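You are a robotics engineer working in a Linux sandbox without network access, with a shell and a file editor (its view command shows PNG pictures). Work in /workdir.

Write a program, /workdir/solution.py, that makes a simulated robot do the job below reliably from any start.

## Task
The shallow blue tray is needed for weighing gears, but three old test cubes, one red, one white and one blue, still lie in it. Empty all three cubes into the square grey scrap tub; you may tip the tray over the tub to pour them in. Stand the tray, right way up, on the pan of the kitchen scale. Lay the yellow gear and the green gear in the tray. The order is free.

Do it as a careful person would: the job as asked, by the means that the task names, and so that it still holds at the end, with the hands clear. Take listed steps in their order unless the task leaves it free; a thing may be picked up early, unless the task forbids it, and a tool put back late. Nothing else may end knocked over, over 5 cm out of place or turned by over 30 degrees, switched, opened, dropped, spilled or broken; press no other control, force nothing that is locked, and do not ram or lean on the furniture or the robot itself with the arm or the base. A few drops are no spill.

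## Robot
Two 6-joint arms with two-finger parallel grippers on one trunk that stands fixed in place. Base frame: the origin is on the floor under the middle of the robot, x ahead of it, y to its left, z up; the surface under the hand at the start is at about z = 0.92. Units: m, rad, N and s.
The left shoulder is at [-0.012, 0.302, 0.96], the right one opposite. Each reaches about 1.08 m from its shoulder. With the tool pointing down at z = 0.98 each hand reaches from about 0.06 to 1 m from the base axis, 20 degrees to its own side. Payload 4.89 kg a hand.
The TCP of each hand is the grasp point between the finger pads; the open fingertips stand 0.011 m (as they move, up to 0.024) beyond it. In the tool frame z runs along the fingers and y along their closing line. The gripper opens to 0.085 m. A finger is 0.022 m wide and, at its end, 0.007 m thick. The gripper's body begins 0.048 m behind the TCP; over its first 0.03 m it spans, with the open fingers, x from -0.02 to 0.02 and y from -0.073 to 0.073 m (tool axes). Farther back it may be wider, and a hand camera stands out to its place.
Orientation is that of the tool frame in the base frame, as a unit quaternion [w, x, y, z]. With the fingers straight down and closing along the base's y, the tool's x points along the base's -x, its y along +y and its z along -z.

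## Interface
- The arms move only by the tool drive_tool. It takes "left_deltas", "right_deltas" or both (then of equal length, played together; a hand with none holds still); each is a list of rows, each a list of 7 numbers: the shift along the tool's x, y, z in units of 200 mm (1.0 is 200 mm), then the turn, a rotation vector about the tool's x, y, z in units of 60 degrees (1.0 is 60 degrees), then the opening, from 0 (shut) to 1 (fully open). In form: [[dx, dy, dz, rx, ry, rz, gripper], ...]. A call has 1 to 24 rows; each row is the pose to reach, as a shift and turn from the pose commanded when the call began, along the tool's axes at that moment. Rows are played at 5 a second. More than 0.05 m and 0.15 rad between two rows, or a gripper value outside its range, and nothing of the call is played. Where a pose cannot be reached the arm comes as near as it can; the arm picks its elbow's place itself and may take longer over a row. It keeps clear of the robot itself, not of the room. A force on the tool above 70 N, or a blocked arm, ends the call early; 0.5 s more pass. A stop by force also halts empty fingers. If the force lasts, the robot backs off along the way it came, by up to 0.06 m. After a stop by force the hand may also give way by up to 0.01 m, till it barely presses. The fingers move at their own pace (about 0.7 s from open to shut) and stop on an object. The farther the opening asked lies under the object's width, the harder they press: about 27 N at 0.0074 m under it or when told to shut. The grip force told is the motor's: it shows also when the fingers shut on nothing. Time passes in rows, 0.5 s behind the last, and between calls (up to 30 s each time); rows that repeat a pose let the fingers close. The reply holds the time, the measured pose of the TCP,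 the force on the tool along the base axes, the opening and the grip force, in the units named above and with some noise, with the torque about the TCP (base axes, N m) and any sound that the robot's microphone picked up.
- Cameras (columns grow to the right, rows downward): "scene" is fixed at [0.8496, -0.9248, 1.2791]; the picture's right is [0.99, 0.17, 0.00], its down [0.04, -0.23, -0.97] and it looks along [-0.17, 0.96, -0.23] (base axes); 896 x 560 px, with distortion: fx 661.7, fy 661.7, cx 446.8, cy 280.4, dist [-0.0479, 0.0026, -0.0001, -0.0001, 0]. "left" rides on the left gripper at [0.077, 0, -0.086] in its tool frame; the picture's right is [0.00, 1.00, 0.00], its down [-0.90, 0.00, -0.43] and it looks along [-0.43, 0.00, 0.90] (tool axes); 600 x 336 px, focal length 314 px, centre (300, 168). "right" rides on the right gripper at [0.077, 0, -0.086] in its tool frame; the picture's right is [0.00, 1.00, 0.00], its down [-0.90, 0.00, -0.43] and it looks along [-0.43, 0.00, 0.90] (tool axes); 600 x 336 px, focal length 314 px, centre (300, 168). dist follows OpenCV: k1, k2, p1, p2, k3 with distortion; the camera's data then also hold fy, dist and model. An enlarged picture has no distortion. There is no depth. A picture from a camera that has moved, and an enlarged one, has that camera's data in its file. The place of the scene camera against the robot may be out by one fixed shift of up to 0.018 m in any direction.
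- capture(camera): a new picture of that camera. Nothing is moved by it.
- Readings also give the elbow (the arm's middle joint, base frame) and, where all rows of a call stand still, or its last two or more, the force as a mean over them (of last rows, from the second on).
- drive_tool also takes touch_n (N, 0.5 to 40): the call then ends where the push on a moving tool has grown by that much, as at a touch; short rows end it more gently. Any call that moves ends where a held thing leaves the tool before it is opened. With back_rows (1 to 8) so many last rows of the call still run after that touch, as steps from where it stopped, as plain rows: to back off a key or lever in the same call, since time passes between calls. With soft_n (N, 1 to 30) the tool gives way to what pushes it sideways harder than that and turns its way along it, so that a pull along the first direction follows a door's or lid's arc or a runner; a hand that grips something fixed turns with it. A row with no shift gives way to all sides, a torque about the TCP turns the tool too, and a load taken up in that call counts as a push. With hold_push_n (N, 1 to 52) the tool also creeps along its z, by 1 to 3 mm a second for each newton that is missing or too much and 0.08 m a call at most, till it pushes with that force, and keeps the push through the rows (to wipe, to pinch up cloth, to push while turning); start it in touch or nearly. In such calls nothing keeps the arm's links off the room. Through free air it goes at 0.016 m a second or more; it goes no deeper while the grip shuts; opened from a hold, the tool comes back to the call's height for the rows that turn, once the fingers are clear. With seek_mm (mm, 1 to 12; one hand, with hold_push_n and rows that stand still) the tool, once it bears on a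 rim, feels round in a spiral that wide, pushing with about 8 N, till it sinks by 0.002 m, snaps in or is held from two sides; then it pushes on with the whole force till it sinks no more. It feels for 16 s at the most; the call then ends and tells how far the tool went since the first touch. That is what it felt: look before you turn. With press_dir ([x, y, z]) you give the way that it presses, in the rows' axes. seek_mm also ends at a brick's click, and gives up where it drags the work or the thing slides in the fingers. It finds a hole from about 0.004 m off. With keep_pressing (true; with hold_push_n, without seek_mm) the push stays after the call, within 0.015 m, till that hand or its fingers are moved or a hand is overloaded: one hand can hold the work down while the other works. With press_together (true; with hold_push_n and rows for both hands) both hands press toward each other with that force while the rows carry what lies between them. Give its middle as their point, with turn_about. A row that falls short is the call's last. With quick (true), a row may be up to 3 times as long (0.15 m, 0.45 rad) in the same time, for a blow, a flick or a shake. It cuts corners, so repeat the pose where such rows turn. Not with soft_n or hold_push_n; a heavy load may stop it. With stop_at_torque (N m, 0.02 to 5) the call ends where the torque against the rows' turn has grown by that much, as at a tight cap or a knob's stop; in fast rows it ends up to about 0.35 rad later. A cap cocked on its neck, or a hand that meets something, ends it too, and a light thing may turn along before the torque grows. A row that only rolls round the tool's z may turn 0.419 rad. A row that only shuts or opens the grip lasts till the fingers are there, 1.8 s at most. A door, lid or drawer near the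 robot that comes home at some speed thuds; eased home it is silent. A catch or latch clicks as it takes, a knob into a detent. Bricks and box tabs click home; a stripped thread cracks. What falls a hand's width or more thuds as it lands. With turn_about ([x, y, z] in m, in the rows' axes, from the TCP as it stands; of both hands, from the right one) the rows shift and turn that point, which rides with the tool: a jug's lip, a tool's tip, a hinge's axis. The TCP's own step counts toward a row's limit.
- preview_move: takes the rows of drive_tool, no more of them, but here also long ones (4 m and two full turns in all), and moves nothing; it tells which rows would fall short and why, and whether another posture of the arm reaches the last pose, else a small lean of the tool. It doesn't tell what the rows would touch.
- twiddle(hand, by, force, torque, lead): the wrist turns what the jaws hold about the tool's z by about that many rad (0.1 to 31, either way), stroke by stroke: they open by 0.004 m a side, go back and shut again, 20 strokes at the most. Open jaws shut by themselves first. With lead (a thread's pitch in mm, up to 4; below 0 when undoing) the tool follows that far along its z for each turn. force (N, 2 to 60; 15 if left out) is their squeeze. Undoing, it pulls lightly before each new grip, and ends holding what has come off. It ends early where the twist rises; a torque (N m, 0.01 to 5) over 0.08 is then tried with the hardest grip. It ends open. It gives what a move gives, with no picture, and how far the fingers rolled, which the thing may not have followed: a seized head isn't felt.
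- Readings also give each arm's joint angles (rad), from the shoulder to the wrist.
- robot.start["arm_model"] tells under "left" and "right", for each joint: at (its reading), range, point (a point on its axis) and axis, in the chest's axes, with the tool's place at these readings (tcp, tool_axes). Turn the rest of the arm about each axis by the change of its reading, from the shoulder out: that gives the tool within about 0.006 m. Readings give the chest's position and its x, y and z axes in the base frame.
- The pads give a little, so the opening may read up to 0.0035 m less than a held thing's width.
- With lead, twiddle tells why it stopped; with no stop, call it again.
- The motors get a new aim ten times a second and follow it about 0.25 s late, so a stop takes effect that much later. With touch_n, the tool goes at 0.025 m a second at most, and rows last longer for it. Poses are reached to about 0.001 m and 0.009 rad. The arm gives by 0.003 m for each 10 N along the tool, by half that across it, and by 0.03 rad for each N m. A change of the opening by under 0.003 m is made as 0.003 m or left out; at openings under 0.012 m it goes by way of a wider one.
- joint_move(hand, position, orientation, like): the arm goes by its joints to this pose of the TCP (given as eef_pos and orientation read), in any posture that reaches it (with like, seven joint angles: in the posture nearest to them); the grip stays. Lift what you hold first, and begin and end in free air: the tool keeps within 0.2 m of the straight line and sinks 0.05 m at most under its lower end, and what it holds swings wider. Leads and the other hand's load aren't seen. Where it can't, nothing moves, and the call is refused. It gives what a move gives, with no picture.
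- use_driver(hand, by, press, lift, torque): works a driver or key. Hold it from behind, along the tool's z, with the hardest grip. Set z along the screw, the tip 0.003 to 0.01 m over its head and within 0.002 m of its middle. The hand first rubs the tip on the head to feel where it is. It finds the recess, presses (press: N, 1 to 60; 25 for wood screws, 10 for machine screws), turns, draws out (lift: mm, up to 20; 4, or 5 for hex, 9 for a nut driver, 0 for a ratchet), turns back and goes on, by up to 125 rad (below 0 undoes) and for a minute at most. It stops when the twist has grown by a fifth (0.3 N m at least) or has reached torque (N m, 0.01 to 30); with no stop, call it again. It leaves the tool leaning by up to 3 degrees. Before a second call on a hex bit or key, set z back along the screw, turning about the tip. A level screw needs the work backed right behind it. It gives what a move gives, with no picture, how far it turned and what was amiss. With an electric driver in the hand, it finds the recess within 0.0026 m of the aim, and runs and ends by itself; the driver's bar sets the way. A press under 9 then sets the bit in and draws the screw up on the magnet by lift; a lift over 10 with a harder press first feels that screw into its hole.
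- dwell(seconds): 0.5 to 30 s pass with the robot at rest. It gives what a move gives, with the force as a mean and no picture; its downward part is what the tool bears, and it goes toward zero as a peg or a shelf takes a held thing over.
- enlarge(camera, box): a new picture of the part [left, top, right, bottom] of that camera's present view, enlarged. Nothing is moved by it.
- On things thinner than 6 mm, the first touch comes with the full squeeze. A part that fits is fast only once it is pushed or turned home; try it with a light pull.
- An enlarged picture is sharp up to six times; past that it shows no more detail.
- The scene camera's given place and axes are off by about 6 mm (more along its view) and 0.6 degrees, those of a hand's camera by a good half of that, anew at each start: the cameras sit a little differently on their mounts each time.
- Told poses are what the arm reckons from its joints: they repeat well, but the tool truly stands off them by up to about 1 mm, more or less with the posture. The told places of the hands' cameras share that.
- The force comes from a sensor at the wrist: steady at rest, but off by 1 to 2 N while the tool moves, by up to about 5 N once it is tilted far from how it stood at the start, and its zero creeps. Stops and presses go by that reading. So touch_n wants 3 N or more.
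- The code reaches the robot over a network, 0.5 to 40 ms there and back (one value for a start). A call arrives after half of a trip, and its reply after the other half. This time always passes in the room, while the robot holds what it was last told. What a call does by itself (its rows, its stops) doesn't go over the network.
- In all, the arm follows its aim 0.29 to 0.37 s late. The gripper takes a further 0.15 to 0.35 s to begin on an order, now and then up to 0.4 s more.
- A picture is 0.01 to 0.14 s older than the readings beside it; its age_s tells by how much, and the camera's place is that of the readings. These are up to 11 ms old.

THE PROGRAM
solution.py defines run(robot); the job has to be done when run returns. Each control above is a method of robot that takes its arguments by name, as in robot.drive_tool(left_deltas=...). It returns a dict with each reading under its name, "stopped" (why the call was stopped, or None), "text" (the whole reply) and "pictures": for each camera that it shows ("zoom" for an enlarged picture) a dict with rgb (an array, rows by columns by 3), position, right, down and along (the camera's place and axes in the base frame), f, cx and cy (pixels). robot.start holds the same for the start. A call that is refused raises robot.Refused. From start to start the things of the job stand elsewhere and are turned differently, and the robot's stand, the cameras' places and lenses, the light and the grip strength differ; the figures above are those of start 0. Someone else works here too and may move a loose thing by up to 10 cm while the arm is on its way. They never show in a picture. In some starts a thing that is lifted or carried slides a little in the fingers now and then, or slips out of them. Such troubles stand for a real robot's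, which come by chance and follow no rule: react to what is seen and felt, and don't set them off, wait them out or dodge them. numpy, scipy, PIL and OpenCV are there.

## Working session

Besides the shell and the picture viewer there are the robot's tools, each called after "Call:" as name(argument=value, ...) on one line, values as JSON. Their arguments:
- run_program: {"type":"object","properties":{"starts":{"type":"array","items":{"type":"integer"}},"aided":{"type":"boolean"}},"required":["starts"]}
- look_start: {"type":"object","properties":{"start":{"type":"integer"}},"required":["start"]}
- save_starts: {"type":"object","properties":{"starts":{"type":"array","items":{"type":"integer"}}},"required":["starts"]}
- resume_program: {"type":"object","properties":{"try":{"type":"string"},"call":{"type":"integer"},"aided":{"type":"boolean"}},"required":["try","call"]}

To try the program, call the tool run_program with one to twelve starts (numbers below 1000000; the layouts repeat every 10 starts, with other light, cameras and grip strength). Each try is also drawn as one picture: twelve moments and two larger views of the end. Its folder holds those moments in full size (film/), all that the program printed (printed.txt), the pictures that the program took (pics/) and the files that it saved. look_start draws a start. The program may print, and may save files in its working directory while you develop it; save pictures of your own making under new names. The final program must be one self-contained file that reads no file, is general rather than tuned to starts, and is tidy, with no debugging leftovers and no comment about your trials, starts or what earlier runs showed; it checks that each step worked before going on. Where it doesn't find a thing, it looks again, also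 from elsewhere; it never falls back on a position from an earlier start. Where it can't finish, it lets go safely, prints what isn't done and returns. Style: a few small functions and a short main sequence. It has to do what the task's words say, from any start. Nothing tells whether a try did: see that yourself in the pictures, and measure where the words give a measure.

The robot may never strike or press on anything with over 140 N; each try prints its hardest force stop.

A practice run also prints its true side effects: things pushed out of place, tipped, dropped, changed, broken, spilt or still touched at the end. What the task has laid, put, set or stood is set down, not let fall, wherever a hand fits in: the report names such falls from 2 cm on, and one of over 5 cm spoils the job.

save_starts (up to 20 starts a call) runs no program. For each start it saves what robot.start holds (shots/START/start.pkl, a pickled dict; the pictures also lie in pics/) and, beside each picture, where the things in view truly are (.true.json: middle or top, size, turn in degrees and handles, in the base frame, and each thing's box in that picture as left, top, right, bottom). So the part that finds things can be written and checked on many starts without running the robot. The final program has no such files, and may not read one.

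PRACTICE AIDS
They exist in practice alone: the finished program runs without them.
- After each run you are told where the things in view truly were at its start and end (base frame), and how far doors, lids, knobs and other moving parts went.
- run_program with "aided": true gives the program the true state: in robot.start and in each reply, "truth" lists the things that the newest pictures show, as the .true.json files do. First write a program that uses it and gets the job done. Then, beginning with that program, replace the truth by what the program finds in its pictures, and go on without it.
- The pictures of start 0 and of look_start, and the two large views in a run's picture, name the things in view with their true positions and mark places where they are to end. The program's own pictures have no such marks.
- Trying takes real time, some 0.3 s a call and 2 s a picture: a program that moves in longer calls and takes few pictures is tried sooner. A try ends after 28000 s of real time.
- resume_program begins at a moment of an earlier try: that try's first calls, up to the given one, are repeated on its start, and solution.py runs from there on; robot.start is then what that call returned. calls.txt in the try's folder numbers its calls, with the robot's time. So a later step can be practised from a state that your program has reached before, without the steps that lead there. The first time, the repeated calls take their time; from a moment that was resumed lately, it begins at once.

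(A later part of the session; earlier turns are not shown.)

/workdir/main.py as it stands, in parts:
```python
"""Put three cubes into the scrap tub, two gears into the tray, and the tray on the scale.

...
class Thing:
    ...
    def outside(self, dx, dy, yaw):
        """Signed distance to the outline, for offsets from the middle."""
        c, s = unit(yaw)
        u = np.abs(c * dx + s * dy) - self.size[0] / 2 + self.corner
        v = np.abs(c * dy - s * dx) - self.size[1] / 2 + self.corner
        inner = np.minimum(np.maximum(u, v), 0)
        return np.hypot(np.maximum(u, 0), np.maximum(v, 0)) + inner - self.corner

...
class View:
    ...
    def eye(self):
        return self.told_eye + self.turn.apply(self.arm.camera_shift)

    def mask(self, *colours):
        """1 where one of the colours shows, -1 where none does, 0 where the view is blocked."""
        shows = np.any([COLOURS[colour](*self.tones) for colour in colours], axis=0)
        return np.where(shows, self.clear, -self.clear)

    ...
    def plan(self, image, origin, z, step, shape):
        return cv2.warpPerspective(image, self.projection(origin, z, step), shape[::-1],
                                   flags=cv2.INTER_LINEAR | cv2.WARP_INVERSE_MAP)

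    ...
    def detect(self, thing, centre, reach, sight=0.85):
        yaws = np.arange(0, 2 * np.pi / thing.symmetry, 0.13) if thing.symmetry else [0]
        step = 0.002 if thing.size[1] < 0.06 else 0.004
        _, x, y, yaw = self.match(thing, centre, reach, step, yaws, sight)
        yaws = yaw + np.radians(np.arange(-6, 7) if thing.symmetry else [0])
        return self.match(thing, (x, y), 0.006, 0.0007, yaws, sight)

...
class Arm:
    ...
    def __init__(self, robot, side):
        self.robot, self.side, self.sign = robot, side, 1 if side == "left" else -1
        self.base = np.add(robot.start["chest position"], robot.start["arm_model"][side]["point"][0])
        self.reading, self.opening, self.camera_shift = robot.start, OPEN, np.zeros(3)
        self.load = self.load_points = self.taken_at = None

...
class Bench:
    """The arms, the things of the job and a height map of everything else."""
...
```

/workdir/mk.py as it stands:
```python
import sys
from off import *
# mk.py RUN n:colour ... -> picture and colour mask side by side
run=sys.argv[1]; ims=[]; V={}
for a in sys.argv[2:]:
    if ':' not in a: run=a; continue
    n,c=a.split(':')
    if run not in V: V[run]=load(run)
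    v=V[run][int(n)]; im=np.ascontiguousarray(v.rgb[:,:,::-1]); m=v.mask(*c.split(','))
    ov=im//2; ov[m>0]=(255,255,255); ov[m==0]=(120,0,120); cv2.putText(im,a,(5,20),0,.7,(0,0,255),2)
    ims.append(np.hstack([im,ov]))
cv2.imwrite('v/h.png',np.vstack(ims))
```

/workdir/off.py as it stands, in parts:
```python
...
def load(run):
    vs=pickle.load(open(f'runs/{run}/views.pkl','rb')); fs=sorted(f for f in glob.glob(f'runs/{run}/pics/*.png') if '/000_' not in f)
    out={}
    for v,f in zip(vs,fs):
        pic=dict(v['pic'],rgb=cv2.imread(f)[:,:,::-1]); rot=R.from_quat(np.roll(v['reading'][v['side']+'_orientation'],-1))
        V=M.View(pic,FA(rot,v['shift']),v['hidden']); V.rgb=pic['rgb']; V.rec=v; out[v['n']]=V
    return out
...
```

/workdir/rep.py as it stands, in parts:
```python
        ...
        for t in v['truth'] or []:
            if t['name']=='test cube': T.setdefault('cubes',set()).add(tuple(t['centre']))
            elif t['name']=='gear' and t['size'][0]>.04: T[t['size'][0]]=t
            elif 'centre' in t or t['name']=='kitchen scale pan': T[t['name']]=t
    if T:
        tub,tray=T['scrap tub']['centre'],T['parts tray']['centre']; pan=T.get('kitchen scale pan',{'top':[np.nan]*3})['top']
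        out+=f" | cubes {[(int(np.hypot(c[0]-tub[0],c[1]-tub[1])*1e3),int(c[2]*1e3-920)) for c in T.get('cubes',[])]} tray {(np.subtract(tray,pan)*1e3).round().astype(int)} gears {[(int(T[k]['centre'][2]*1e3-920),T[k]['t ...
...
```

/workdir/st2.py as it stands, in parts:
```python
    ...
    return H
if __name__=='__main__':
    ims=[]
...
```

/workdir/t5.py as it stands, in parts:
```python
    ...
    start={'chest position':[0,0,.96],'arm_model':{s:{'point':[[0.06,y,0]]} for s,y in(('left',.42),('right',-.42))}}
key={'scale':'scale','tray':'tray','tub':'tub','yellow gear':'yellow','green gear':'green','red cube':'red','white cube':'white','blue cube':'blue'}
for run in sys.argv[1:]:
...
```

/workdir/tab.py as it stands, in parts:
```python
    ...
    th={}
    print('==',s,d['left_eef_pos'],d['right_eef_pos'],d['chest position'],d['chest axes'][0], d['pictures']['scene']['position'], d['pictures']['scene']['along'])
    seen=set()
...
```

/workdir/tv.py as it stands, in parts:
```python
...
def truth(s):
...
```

View /workdir/v/h.png

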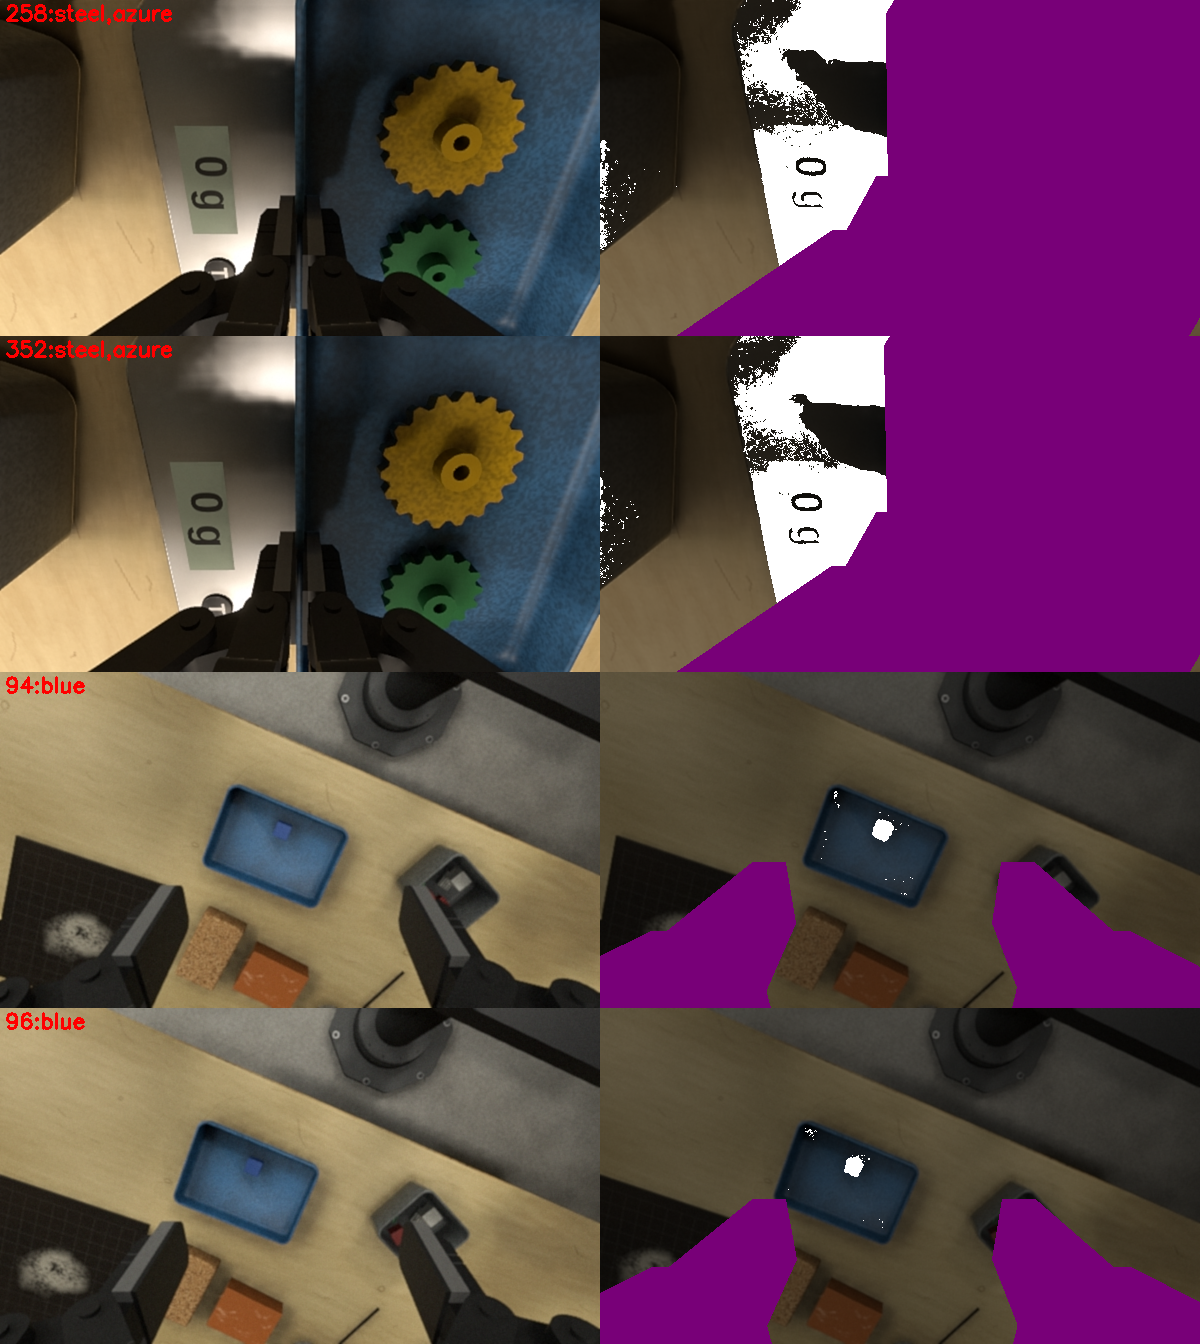

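```bash
cd /workdir && nproc && cat > ds.py <<'E'
# every recorded survey -> per view best hits and the truth; python3 ds.py [thing ...]
from off import *
import sys,os,multiprocessing as mp
cv2.setNumThreads(1)
class Rb:
    start={'chest position':[0,0,.96],'arm_model':{s:{'point':[[0.06,y,0]]} for s,y in(('left',.42),('right',-.42))}}
def surveys(run):
    V=load(run); vs=list(V.values()); sh={v.rec['side']:v.rec['shift'] for v in vs}
    for i,v in enumerate(vs[:-13]):
        p=v.rec['reading']['right_eef_pos']
        if v.rec['side']=='right' and abs(p[2]-1.25)<.005 and abs(p[0]-.48)<.02 and abs(p[1]+.219)<.006 and all(u.rec['side']=='left' for u in vs[i+8:i+14]):
            yield v.rec['n'],vs[i:i+14]
def truths(vs,run):
    T={'cubes':set()}
    for v in vs:
        for t in v.rec['truth'] or []:
            n=t['name']
            if n=='test cube': T['cubes'].add(tuple(t['centre']))
            elif n=='gear' and t['size'][0]>.04: T['yellow gear' if t['size'][0]>.05 else 'green gear']=t['centre']
            elif n=='scrap tub' and 'centre' in t: T['tub']=t['centre']
            elif n=='parts tray' and 'centre' in t: T['tray']=t['centre']
            elif n=='kitchen scale pan': T['scale']=np.subtract(t['top'],(.018,0,0))
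    return T
def job(a):
    run,names=a; out=[]
    for n,vs in surveys(run):
        B=M.Bench(Rb()); T=truths(vs,run); H={}
        for th in B.things:
            if names and th.name.split()[0] not in names: continue
            if th in B.cubes:
                if 'tray' not in T: continue
                th.foot=.924; c,r=T['tray'][:2],.08
            else:
                c,r=(.72,0),.5
                if th.name in T and th.pinch: th.foot=T[th.name][2]-(.015 if th is B.tray else .008)
            H[th.name]=np.array([(*v.detect(th,c,r),*v.eye[:2]) for v in vs[::2]])
        out.append((run,n,T,H))
    return out
if __name__=='__main__':
    runs=[d[5:] for d in sorted(glob.glob('runs/00[678]_*')+glob.glob('runs/0[1-9]*')+glob.glob('runs/009*')) if os.path.exists(d+'/views.pkl')]
    with mp.Pool(os.cpu_count()) as p: D=sum(p.map(job,[(r,sys.argv[1:]) for r in runs],1),[])
    pickle.dump(D,open('v/ds.pkl','wb')); print(len(D))
E
time python3 ds.py
```

```text
2
95
real	8m27.345s
user	14m15.328s
sys	0m8.519s
```

```bash
cd /workdir && cat > da.py <<'E'
import pickle,numpy as np,sys
D=pickle.load(open('v/ds.pkl','rb'))
for name in ('scale','tray','tub','yellow gear','green gear'):
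    rows=[]
    for run,n,T,H in D:
        if name not in H or name not in T: continue
        h=H[name]; good=np.hypot(*(h[:,1:3]-T[name][:2]).T)<.02
        t=np.sort(h[good,0])[::-1]; t=np.r_[t,0,0,0]; f=h[~good]
        fs=(np.hypot(*(f[:,None,1:3]-f[None,:,1:3]).transpose(2,0,1))<.025)@np.maximum(f[:,0]-.5,0) if len(f) else np.zeros(1)
        rows.append((run[2:],n,t[0],t[1],np.maximum(t-.5,0).sum(),f[:,0].max(initial=0),fs.max(),int(np.nonzero(~good)[0][f[:,0].argmax()]) if len(f) else -1,(f[f[:,0].argmax(),1:3]-T['tray'][:2]).round(2) if len(f) else 0))
    a=np.array([r[2:7] for r in rows]); print(name,len(rows),'true best/second/support pct0,5,50',np.percentile(a[:,:3],[0,5,50],axis=0).T.round(2).tolist(),'false best/support max',a[:,3:].max(0).round(2))
    for r in sorted(rows,key=lambda r:r[2]-r[5])[:5]:
        if r[2]-r[5]<.2: print('    ',*[round(x,2) if isinstance(x,float) else x for x in r])
E
python3 da.py
```

```text
scale 95 true best/second/support pct0,5,50 [[0.66, 0.72, 0.88], [0.0, 0.0, 0.57], [0.19, 0.27, 0.44]] false best/support max [0.58 0.08]
     8_start25 220 0.72 0.38 0.22 0.57 0.07 4 [-0.04  0.02]
     6_start2 157 0.66 0.56 0.27 0.49 0.0 2 [ 0.03 -0.18]
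     7_start6 158 0.72 0.57 0.32 0.53 0.03 2 [ 0.02 -0.17]
tray 95 true best/second/support pct0,5,50 [[0.82, 0.85, 0.94], [0.0, 0.39, 0.82], [0.33, 0.44, 0.85]] false best/support max [0.64 0.14]
tub 95 true best/second/support pct0,5,50 [[0.0, 0.77, 0.94], [0.0, 0.0, 0.71], [0.0, 0.28, 0.62]] false best/support max [0.93 0.65]
     7_start9 217 0.0 0.0 0.0 0.89 0.56 6 [-0.01 -0.5 ]
     8_start29 173 0.0 0.0 0.0 0.89 0.48 6 [ 0.27 -0.07]
     8_start26 315 0.7 0.0 0.2 0.9 0.4 6 [ 0.18 -0.08]
     8_start26 174 0.7 0.0 0.2 0.88 0.38 6 [ 0.19 -0.08]
     8_start29 106 0.79 0.0 0.29 0.87 0.37 2 [0.25 0.32]
yellow gear 95 true best/second/support pct0,5,50 [[0.91, 0.94, 0.98], [0.0, 0.44, 0.96], [0.41, 0.48, 1.43]] false best/support max [0.82 0.32]
     8_start21 3 0.96 0.0 0.46 0.82 0.32 6 [ 0.45 -0.1 ]
green gear 95 true best/second/support pct0,5,50 [[0.84, 0.87, 0.98], [0.0, 0.53, 0.97], [0.43, 0.5, 1.46]] false best/support max [0.96 0.46]
     7_start5 159 0.98 0.97 1.29 0.96 0.46 2 [0.   0.01]
     8_start20 328 0.86 0.85 1.05 0.71 0.38 4 [0.29 0.69]
     8_start20 128 0.84 0.84 1.0 0.68 0.34 4 [0.28 0.69]
     8_start20 230 0.86 0.84 1.01 0.68 0.33 4 [0.29 0.69]
     8_start20 430 0.87 0.83 1.02 0.68 0.35 4 [0.29 0.69]
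```

```bash
cd /workdir
cat > fx.py <<'E'
# fused (mosaic) detector experiment
from ds import *
def mosaic(views,thing,origin,step,shape,p):
    sums=np.zeros((2,2,*shape),np.float32); cells=origin[:,None,None]+np.indices(shape)*step
    for v in views:
        key=thing.colours
        if key not in v.mk: v.mk[key]=v.mask(*key)
        top,foot=(v.plan(v.mk[key],origin,thing.foot+z,step,shape) for z in (thing.size[2],0))
        w=(1+((cells-v.eye[:2,None,None])**2).sum(0)/(v.eye[2]-thing.foot)**2)**(-p/2)
        both=np.array([top,-np.minimum(top,foot)]); sums+=np.array([both,np.abs(both)])*w
    return sums[0]/np.maximum(sums[1],1e-9), (sums[1]>0).astype(np.float32)
def maps(views,thing,centre,reach,step,yaws,sight,p):
    band=np.clip(thing.size[1]/5,.004,.012); half,count=int((np.hypot(*thing.size[:2])/2+band)/step)+1,int(reach/step)
    origin=np.array(centre)-(count+half)*step; ims,seen=mosaic(views,thing,origin,step,(2*(count+half)+1,)*2,p)
    dx,dy=np.mgrid[-half:half+1,-half:half+1]*step; out=[]
    for yaw in yaws:
        d=thing.outside(dx,dy,yaw); s=0
        for im,se,k in zip(ims,seen,(np.clip(.5-d/step,0,1)*(d>-.012),np.clip(.5+d/step,0,1)*(d<band))):
            k=(k/k.sum()).astype(np.float32); s=s+cv2.matchTemplate(im,k,cv2.TM_CCORR)/np.maximum(cv2.matchTemplate(se,k,cv2.TM_CCORR),sight)/2
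        out.append(s)
    return np.max(out,0), origin[:,None,None]+(np.indices(s.shape)+half)*step
def job(run):
    out=[]
    for k,(n,vs) in enumerate(surveys(run)):
        if k>5: break
        B=M.Bench(Rb()); T=truths(vs,run)
        for v in vs: v.mk={}
        for th in B.things[:5]:
            if th.name not in T: continue
            if th.pinch: th.foot=T[th.name][2]-(.015 if th is B.tray else .008)
            yaws=np.arange(0,2*np.pi/th.symmetry,.13) if th.symmetry else [0]
            for p in (2,10):
                s,g=maps(vs,th,(.72,0),.5,.004,yaws,.85,p); d=np.hypot(*(g-np.array(T[th.name][:2])[:,None,None]))
                f=np.where(d>.04,s,-1); i=np.unravel_index(f.argmax(),f.shape)
                out.append((th.name,p,run,n,s[d<.015].max(),f[i],(g[:,i[0],i[1]]-T['tray'][:2]).round(2)))
    return out
if __name__=='__main__':
    runs=[d[5:] for d in sorted(glob.glob('runs/00[78]_*'))]
    with mp.Pool(2) as p: D=sum(p.map(job,runs,1),[])
    pickle.dump(D,open('v/fx.pkl','wb'))
    for name in ('scale','tray','tub','yellow gear','green gear'):
        for p in (2,10):
            R_=[r for r in D if r[:2]==(name,p)]; a=np.array([r[4:6] for r in R_]); w=min(R_,key=lambda r:r[4]-r[5])
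            print(name,p,len(a),'true',np.percentile(a[:,0],[0,5,50]).round(2),'false',np.percentile(a[:,1],[50,95,100]).round(2),'worst',w[2:4],np.round(w[4:6],2),w[6])
E
time python3 fx.py
```

```text
scale 2 68 true [0.68 0.71 0.8 ] false [0.52 0.6  0.61] worst ('008_start29', 222) [0.71 0.59] [0.13 0.23]
scale 10 68 true [0.68 0.71 0.81] false [0.51 0.6  0.61] worst ('008_start29', 222) [0.72 0.59] [0.13 0.23]
tray 2 68 true [0.74 0.78 0.86] false [0.47 0.54 0.6 ] worst ('007_start5', 3) [0.74 0.53] [0.57 0.35]
tray 10 68 true [0.78 0.8  0.86] false [0.48 0.55 0.62] worst ('008_start25', 220) [0.85 0.62] [ 0.3  -0.08]
tub 2 68 true [0.7  0.74 0.84] false [0.69 0.82 0.83] worst ('007_start7', 162) [0.75 0.75] [ 0.35 -0.72]
tub 10 68 true [0.7  0.73 0.84] false [0.68 0.81 0.82] worst ('008_start22', 104) [0.84 0.82] [0.53 0.33]
yellow gear 2 68 true [0.7  0.76 0.85] false [0.35 0.43 0.5 ] worst ('008_start26', 221) [0.74 0.37] [ 0.43 -0.27]
yellow gear 10 68 true [0.77 0.78 0.86] false [0.34 0.41 0.47] worst ('008_start26', 315) [0.77 0.38] [ 0.43 -0.29]
green gear 2 68 true [0.6  0.68 0.8 ] false [0.49 0.64 0.71] worst ('008_start20', 94) [0.74 0.63] [0.27 0.69]
green gear 10 68 true [0.64 0.73 0.82] false [0.52 0.67 0.73] worst ('008_start20', 94) [0.77 0.7 ] [0.27 0.69]
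real	1m13.545s
user	1m57.141s
sys	0m4.840s
```

```bash
cd /workdir && cat > fv.py <<'E'
from fx import *
from tv import truth
print([(np.round(truth(s)['tub'][:2],2).tolist()) for s in range(10)])
D=pickle.load(open('v/fx.pkl','rb'))
print([(r[2][2:],r[3],round(float(r[4]),2),round(float(r[5]),2),r[6].tolist()) for r in D if r[:2]==('tub',10) and r[4]-r[5]<.07])
ims=[]
for run,nn in (('007_start7',162),('008_start22',104),('008_start26',315)):
    vs=dict(surveys(run))[nn]; B=M.Bench(Rb()); o=np.array([.2,-.9]); sh=(300,450); cells=o[:,None,None]+np.indices(sh)*.004
    for v in vs: v.mk={}
    m,_=mosaic(vs,B.tub,o,.004,sh,10); num=0; den=1e-9
    for v in vs:
        w=(1+((cells-v.eye[:2,None,None])**2).sum(0)/(v.eye[2]-.92)**2)**-5*v.plan(v.clear,o,.92,.004,sh)
        num=num+v.plan(v.rgb,o,.92,.004,sh)*w[...,None]; den=den+w
    ims.append(np.hstack([(num/den[...,None])[::-1,::-1,::-1]]+[np.dstack([(k*127+128)[::-1,::-1]]*3) for k in m]))
cv2.imwrite('v/h.png',np.vstack(ims))
E
python3 fv.py
```

```text
[[0.5, 0.0], [0.51, 0.1], [0.55, 0.01], [0.43, 0.16], [0.47, 0.25], [0.47, 0.26], [0.59, 0.28], [0.49, 0.12], [0.49, 0.05], [0.41, 0.22]]
[('7_start1', 100, 0.86, 0.8, [0.51, 0.3]), ('7_start1', 320, 0.86, 0.82, [0.24, -0.13]), ('7_start6', 158, 0.86, 0.81, [0.26, -0.1]), ('7_start7', 162, 0.79, 0.76, [0.35, -0.72]), ('7_start9', 3, 0.73, 0.67, [0.62, -0.3]), ('7_start9', 114, 0.73, 0.7, [0.62, -0.29]), ('7_start9', 217, 0.7, 0.65, [-0.01, 0.2]), ('8_start21', 110, 0.8, 0.75, [0.5, 0.33]), ('8_start21', 181, 0.78, 0.75, [0.48, 0.31]), ('8_start22', 104, 0.84, 0.82, [0.53, 0.33]), ('8_start26', 108, 0.84, 0.82, [0.52, 0.33]), ('8_start26', 268, 0.83, 0.81, [0.53, 0.33]), ('8_start29', 3, 0.74, 0.68, [0.64, -0.32]), ('8_start29', 106, 0.74, 0.69, [0.63, -0.3]), ('8_start29',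 173, 0.71, 0.67, [0.26, 0.67]), ('8_start29', 222, 0.73, 0.69, [0.37, -0.75])][ WARN:0@6.581] global loadsave.cpp:1063 imwrite_ Unsupported depth image for selected encoder is fallbacked to CV_8U.
```

View /workdir/v/h.png

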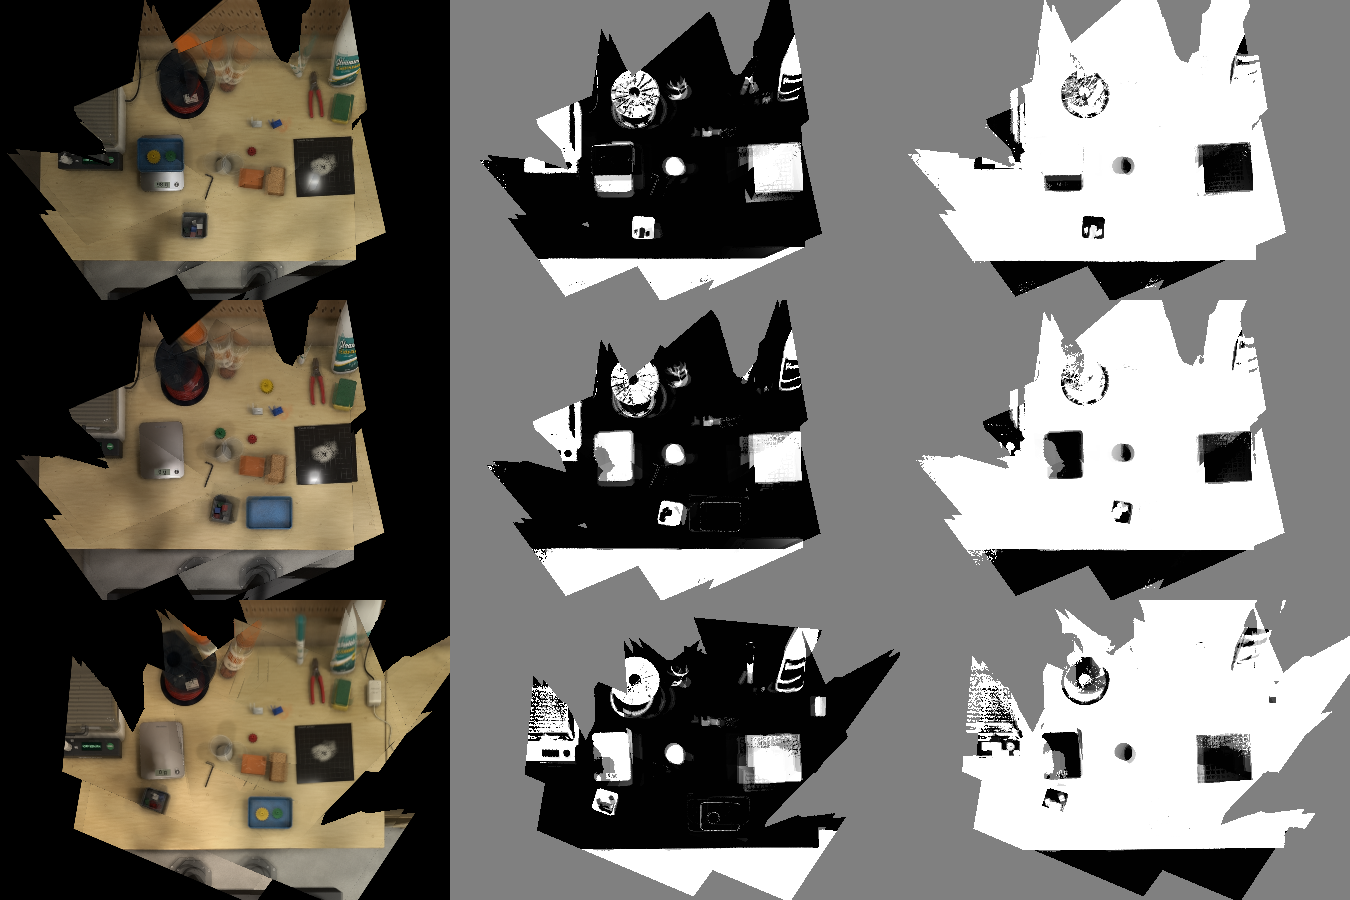

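```bash
cd /workdir && cat > fy.py <<'E'
from fx import *
import fx
def mosaic2(views,thing,origin,step,shape,p):
    sums=np.zeros((2,2,*shape),np.float32); cells=origin[:,None,None]+np.indices(shape)*step
    for v in views:
        for key in (thing.colours,('wood',)):
            if key not in v.mk: v.mk[key]=v.mask(*key)
        top=v.plan(v.mk[thing.colours],origin,thing.foot+thing.size[2],step,shape)
        ar=np.maximum(*(v.plan(v.mk[('wood',)],origin,thing.foot+z,step,shape) for z in (thing.size[2],0)))
        w=(1+((cells-v.eye[:2,None,None])**2).sum(0)/(v.eye[2]-thing.foot)**2)**(-p/2)
        both=np.array([top,ar]); sums+=np.array([both,np.abs(both)])*w
    return sums[0]/np.maximum(sums[1],1e-9), (sums[1]>0).astype(np.float32)
m1=fx.mosaic
def job(run):
    out=[]
    for k,(n,vs) in enumerate(surveys(run)):
        if k>3: break
        B=M.Bench(Rb()); T=truths(vs,run)
        for v in vs: v.mk={}
        if k==0:
            sh={v.rec['side']:v.rec['shift'] for v in load(run).values()}
        for th in (B.scale,B.tub):
            if th.name not in T: continue
            fx.mosaic=mosaic2
            s,g=maps(vs,th,(.72,0),.5,.004,np.arange(0,2*np.pi/th.symmetry,.13),.85,10); d=np.hypot(*(g-np.array(T[th.name][:2])[:,None,None]))
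            f=np.where(d>.04,s,-1); i=np.unravel_index(f.argmax(),f.shape)
            out.append((th.name,run,n,s[d<.015].max(),f[i],(g[:,i[0],i[1]]-T['tray'][:2]).round(2)))
        fx.mosaic=m1
        if k>1: continue
        for v in vs: v.arm.camera_shift=sh[v.rec['side']]
        for th in B.cubes:
            th.foot=.924; s,g=maps(vs,th,(.62,0),.35,.002,np.arange(0,1.57,.26),.85,10)
            intray=(np.abs(g-np.array(T['tray'][:2])[:,None,None])<np.array([.06,.085])[:,None,None]).all(0)
            tub=np.hypot(*(g-np.array(T['tub'][:2])[:,None,None]))<.05
            f=np.where(intray|tub,-1,s); i=np.unravel_index(f.argmax(),f.shape)
            out.append((th.name,run,n,s[intray].max() if k==0 else 1,f[i],(g[:,i[0],i[1]]-T['tray'][:2]).round(2)))
    return out
if __name__=='__main__':
    runs=[d[5:] for d in sorted(glob.glob('runs/00[78]_*'))]
    with mp.Pool(2) as p: D=sum(p.map(job,runs,1),[])
    for name in ('scale','tub','red cube','white cube','blue cube'):
        R_=[r for r in D if r[0]==name]; a=np.array([r[3:5] for r in R_])
        print(name,len(a),'true',np.percentile(a[:,0],[0,5,30]).round(2),'false',np.percentile(a[:,1],[50,95,100]).round(2))
        print('    low',[(r[1][2:],r[2],round(float(r[3]),2)) for r in sorted(R_,key=lambda r:r[3])[:3]],'high',[(r[1][2:],r[2],round(float(r[4]),2),r[5].tolist()) for r in sorted(R_,key=lambda r:-r[4])[:4]])
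E
time python3 fy.py
```

```text
scale 60 true [0.68 0.68 0.74] false [0.41 0.47 0.55]
    low [('8_start29', 222, 0.68), ('7_start3', 206, 0.68), ('7_start4', 160, 0.68)] high [('8_start23', 3, 0.55, [-0.05, 0.01]), ('7_start3', 3, 0.52, [-0.05, -0.01]), ('8_start23', 111, 0.5, [-0.05, 0.0]), ('8_start26', 221, 0.47, [-0.04, -0.0])]
tub 60 true [0.62 0.65 0.78] false [0.5  0.61 0.63]
    low [('7_start9', 114, 0.62), ('8_start29', 106, 0.63), ('8_start29', 173, 0.65)] high [('8_start25', 101, 0.63, [0.26, 0.62]), ('8_start23', 178, 0.62, [0.26, 0.62]), ('7_start3', 206, 0.62, [-0.01, 0.19]), ('8_start22', 104, 0.61, [0.26, 0.61])]
red cube 36 true [0.84 0.85 0.88] false [0.66 0.73 0.88]
    low [('8_start20', 3, 0.84), ('8_start23', 3, 0.84), ('7_start5', 3, 0.85)] high [('8_start24', 63, 0.88, [0.01, 0.24]), ('7_start3', 3, 0.74, [0.45, 0.36]), ('7_start7', 162, 0.73, [0.18, -0.07]), ('7_start5', 159, 0.72, [0.19, -0.06])]
white cube 36 true [0.68 0.73 0.85] false [0.79 0.97 0.97]
    low [('7_start3', 3, 0.68), ('8_start27', 3, 0.7), ('8_start23', 3, 0.75)] high [('8_start22', 104, 0.97, [-0.24, -0.14]), ('8_start23', 111, 0.97, [-0.11, -0.13]), ('7_start6', 158, 0.97, [-0.52, -0.57]), ('8_start27', 74, 0.96, [-0.2, -0.13])]
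blue cube 36 true [0.55 0.62 0.75] false [0.73 0.79 0.81]
    low [('8_start27', 3, 0.55), ('8_start25', 3, 0.6), ('7_start6', 3, 0.63)] high [('8_start20', 3, 0.81, [0.4, -0.04]), ('7_start6', 158, 0.79, [0.13, -0.47]), ('8_start22', 104, 0.79, [0.39, -0.03]), ('8_start29', 106, 0.77, [0.4, -0.03])]
real	1m0.272s
user	1m46.104s
sys	0m6.502s
```

```bash
cd /workdir && cat > q.py <<'E'
from ds import *
vs=dict(surveys('008_start20'))[94]; B=M.Bench(Rb()); th=B.cubes[2]; th.foot=.924
for v in vs[:2]:
    print(v.detect(th,(.517,-.231),.03).round(3), v.eye.round(3))
    m=v.plan(v.mask('blue'),np.array([.517,-.231])-.02,.944,.002,(21,21)); 
for r in m: print(''.join('#' if x>0 else '.' for x in r))
E
python3 q.py; python3 mk.py 008_start29 20:grey 22:wood 008_start27 3:blue 3:white
```

```text
[ 0.647  0.515 -0.231  0.182] [ 0.442 -0.235  1.351]
[ 0.901  0.515 -0.23   0.025] [ 0.427 -0.198  1.351]
..................#..
...........#..#......
.......#..###........
........#######......
.......########......
......###########....
.....############....
.....############....
.....############....
......##########.....
.....############....
......##########.....
......##########.....
......##########.....
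......###.######.....
.....................
.....................
.....................
.....................
.....................
.....................
```

View /workdir/v/h.png

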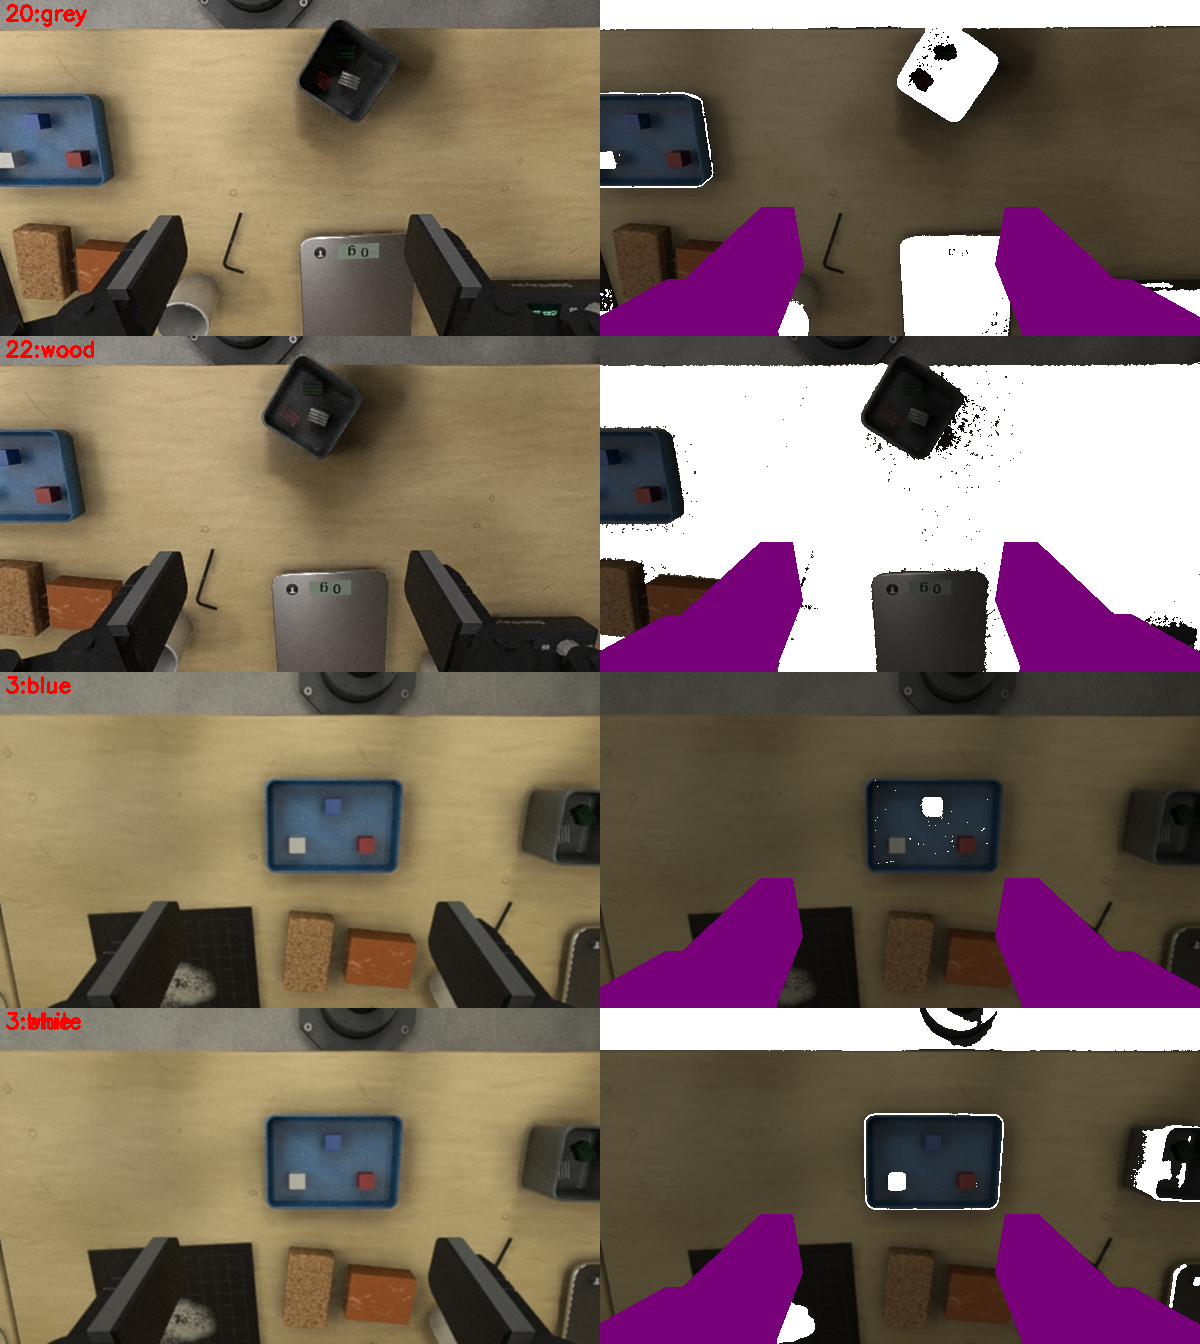

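```bash
cd /workdir && cat > fz.py <<'E'
from ds import *
def mosaic(views,thing,origin,step,shape,p,mode):
    sums=np.zeros((2,2,*shape),np.float32); cells=origin[:,None,None]+np.indices(shape)*step
    for v in views:
        for key in (thing.colours,('wood',)):
            if key not in v.mk: v.mk[key]=v.mask(*key)
        m=v.mk[thing.colours]
        a={'not':-m,'wood':v.mk[('wood',)],'half':np.where((m<0)&(v.mk[('wood',)]<0),1e-3,-m).astype(np.float32)}[mode]
        top=v.plan(m,origin,thing.foot+thing.size[2],step,shape)
        ar=np.maximum(*(v.plan(a,origin,thing.foot+z,step,shape) for z in (thing.size[2],0)))
        c=v.plan(v.clear,origin,thing.foot+thing.size[2],step,shape); c2=np.minimum(c,v.plan(v.clear,origin,thing.foot,step,shape))
        w=(1+((cells-v.eye[:2,None,None])**2).sum(0)/(v.eye[2]-thing.foot)**2)**(-p/2)
        c2=np.maximum(c2,np.abs(ar))
        sums+=np.array([[top,ar],[c,c2]])*w
    return sums[0]/np.maximum(sums[1],1e-30), (sums[1]>0).astype(np.float32)
def maps(views,thing,centre,reach,step,yaws,sight,p,mode):
    band=.01; half,count=int((np.hypot(*thing.size[:2])/2+band)/step)+1,int(reach/step)
    origin=np.array(centre)-(count+half)*step; ims,seen=mosaic(views,thing,origin,step,(2*(count+half)+1,)*2,p,mode)
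    dx,dy=np.mgrid[-half:half+1,-half:half+1]*step; out=[]
    for yaw in yaws:
        d=thing.outside(dx,dy,yaw); s=0
        for im,se,k in zip(ims,seen,(np.clip(.5-d/step,0,1)*(d>-.012),np.clip(.5+d/step,0,1)*(d<band))):
            k=(k/k.sum()).astype(np.float32); s=s+cv2.matchTemplate(im,k,cv2.TM_CCORR)/np.maximum(cv2.matchTemplate(se,k,cv2.TM_CCORR),sight)/2
        out.append(s)
    return np.max(out,0), origin[:,None,None]+(np.indices(s.shape)+half)*step
def job(run):
    out=[]; sh={v.rec['side']:v.rec['shift'] for v in load(run).values()}
    for k,(n,vs) in enumerate(surveys(run)):
        if k>2: break
        B=M.Bench(Rb()); T=truths(vs,run)
        for v in vs: v.mk={}
        for th in B.things:
            if th in B.cubes:
                if k: continue
                for v in vs: v.arm.camera_shift=sh[v.rec['side']]
            elif th.name not in T: continue
            if th.pinch: th.foot=.924 if th in B.cubes else T[th.name][2]-(.015 if th is B.tray else .008)
            yaws=np.arange(0,2*np.pi/th.symmetry,.26 if th in B.cubes else .13) if th.symmetry else [0]
            for p,mode in [(10,'not'),(40,'not')]+[(10,'half'),(40,'half'),(40,'wood')]*(th in (B.tub,B.scale)):
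                if th in B.cubes:
                    s,g=maps(vs,th,np.add(T['tray'][:2],(.1,.2)),.3,.002,yaws,.85,p,mode); r=g-np.array(T['tray'][:2])[:,None,None]
                    near=(np.abs(r)<np.array([.06,.085])[:,None,None]).all(0); far=~near&(np.hypot(*(g-np.array(T['tub'][:2])[:,None,None]))>.05)&(r[0]>-.12)&(r[0]<.3)
                else:
                    s,g=maps(vs,th,(.72,0),.5,.004,yaws,.85,p,mode); d=np.hypot(*(g-np.array(T[th.name][:2])[:,None,None])); near,far=d<.015,d>.04
                f=np.where(far,s,-1); i=np.unravel_index(f.argmax(),f.shape)
                out.append(((th.name,p,mode),run,n,s[near].max(),f[i],(g[:,i[0],i[1]]-T['tray'][:2]).round(2)))
    return out
if __name__=='__main__':
    runs=[d[5:] for d in sorted(glob.glob('runs/00[78]_*'))]
    with mp.Pool(2) as p: D=sum(p.map(job,runs,1),[])
    for key in dict.fromkeys(r[0] for r in D):
        R_=[r for r in D if r[0]==key]; a=np.array([r[3:5] for r in R_]); w=min(R_,key=lambda r:r[3]-r[4])
        print(*key,len(a),'true',np.percentile(a[:,0],[0,10,50]).round(2),'false',np.percentile(a[:,1],[50,90,100]).round(2),'margin',np.percentile(a[:,0]-a[:,1],[0,10]).round(2),w[1][2:],w[2],w[5])
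E
time python3 fz.py
```

```text
scale 10 not 49 true [0.68 0.72 0.79] false [0.51 0.6  0.61] margin [0.12 0.18] 7_start8 155 [0.14 0.24]
scale 40 not 49 true [0.67 0.71 0.78] false [0.52 0.6  0.61] margin [0.11 0.17] 7_start8 155 [0.14 0.24]
scale 10 half 49 true [0.66 0.69 0.76] false [0.44 0.47 0.51] margin [0.19 0.26] 7_start8 155 [0.14 0.24]
scale 40 half 49 true [0.66 0.69 0.75] false [0.44 0.47 0.51] margin [0.17 0.24] 7_start8 155 [0.14 0.24]
scale 40 wood 49 true [0.65 0.67 0.73] false [0.38 0.41 0.51] margin [0.26 0.3 ] 7_start8 155 [0.14 0.24]
tray 10 not 49 true [0.77 0.79 0.84] false [0.46 0.5  0.53] margin [0.29 0.33] 7_start5 3 [0.57 0.35]
tray 40 not 49 true [0.75 0.78 0.84] false [0.47 0.54 0.58] margin [0.26 0.31] 8_start27 114 [0.57 0.34]
tub 10 not 49 true [0.69 0.73 0.82] false [0.68 0.75 0.8 ] margin [0.02 0.04] 8_start21 181 [0.48 0.31]
tub 40 not 49 true [0.68 0.74 0.84] false [0.68 0.75 0.81] margin [0.   0.04] 7_start9 217 [-0.01  0.24]
tub 10 half 49 true [0.65 0.68 0.8 ] false [0.55 0.61 0.64] margin [0.05 0.15] 7_start9 114 [0.26 0.62]
tub 40 half 49 true [0.65 0.68 0.81] false [0.57 0.62 0.65] margin [0.05 0.15] 7_start9 114 [0.26 0.62]
tub 40 wood 49 true [0.59 0.63 0.79] false [0.51 0.59 0.63] margin [0.03 0.17] 8_start29 106 [0.26 0.62]
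yellow gear 10 not 49 true [0.77 0.8  0.85] false [0.34 0.38 0.46] margin [0.4  0.45] 8_start21 181 [ 0.43 -0.28]
yellow gear 40 not 49 true [0.78 0.83 0.88] false [0.34 0.38 0.45] margin [0.41 0.46] 8_start21 181 [ 0.43 -0.28]
green gear 10 not 49 true [0.62 0.72 0.81] false [0.51 0.62 0.74] margin [0.07 0.18] 8_start20 94 [0.27 0.69]
green gear 40 not 49 true [0.69 0.77 0.84] false [0.53 0.63 0.75] margin [0.07 0.19] 8_start20 94 [0.27 0.69]
red cube 10 not 18 true [0.85 0.86 0.89] false [0.69 0.77 0.79] margin [0.12 0.13] 7_start6 3 [0.29 0.07]
red cube 40 not 18 true [0.88 0.89 0.91] false [0.84 0.9  0.9 ] margin [0.01 0.02] 8_start26 3 [0.3  0.07]
white cube 10 not 18 true [0.86 0.87 0.91] false [0.52 0.55 0.58] margin [0.3  0.35] 7_start3 3 [0.15 0.36]
white cube 40 not 18 true [0.88 0.89 0.93] false [0.55 0.58 0.62] margin [0.31 0.33] 7_start3 3 [0.15 0.36]
blue cube 10 not 18 true [0.79 0.85 0.88] false [0.01 0.11 0.35] margin [0.53 0.72] 7_start3 3 [-0.08  0.32]
blue cube 40 not 18 true [0.81 0.85 0.88] false [0.01 0.11 0.35] margin [0.54 0.74] 7_start3 3 [-0.08  0.32]
real	2m3.505s
user	3m48.618s
sys	0m3.449s
```

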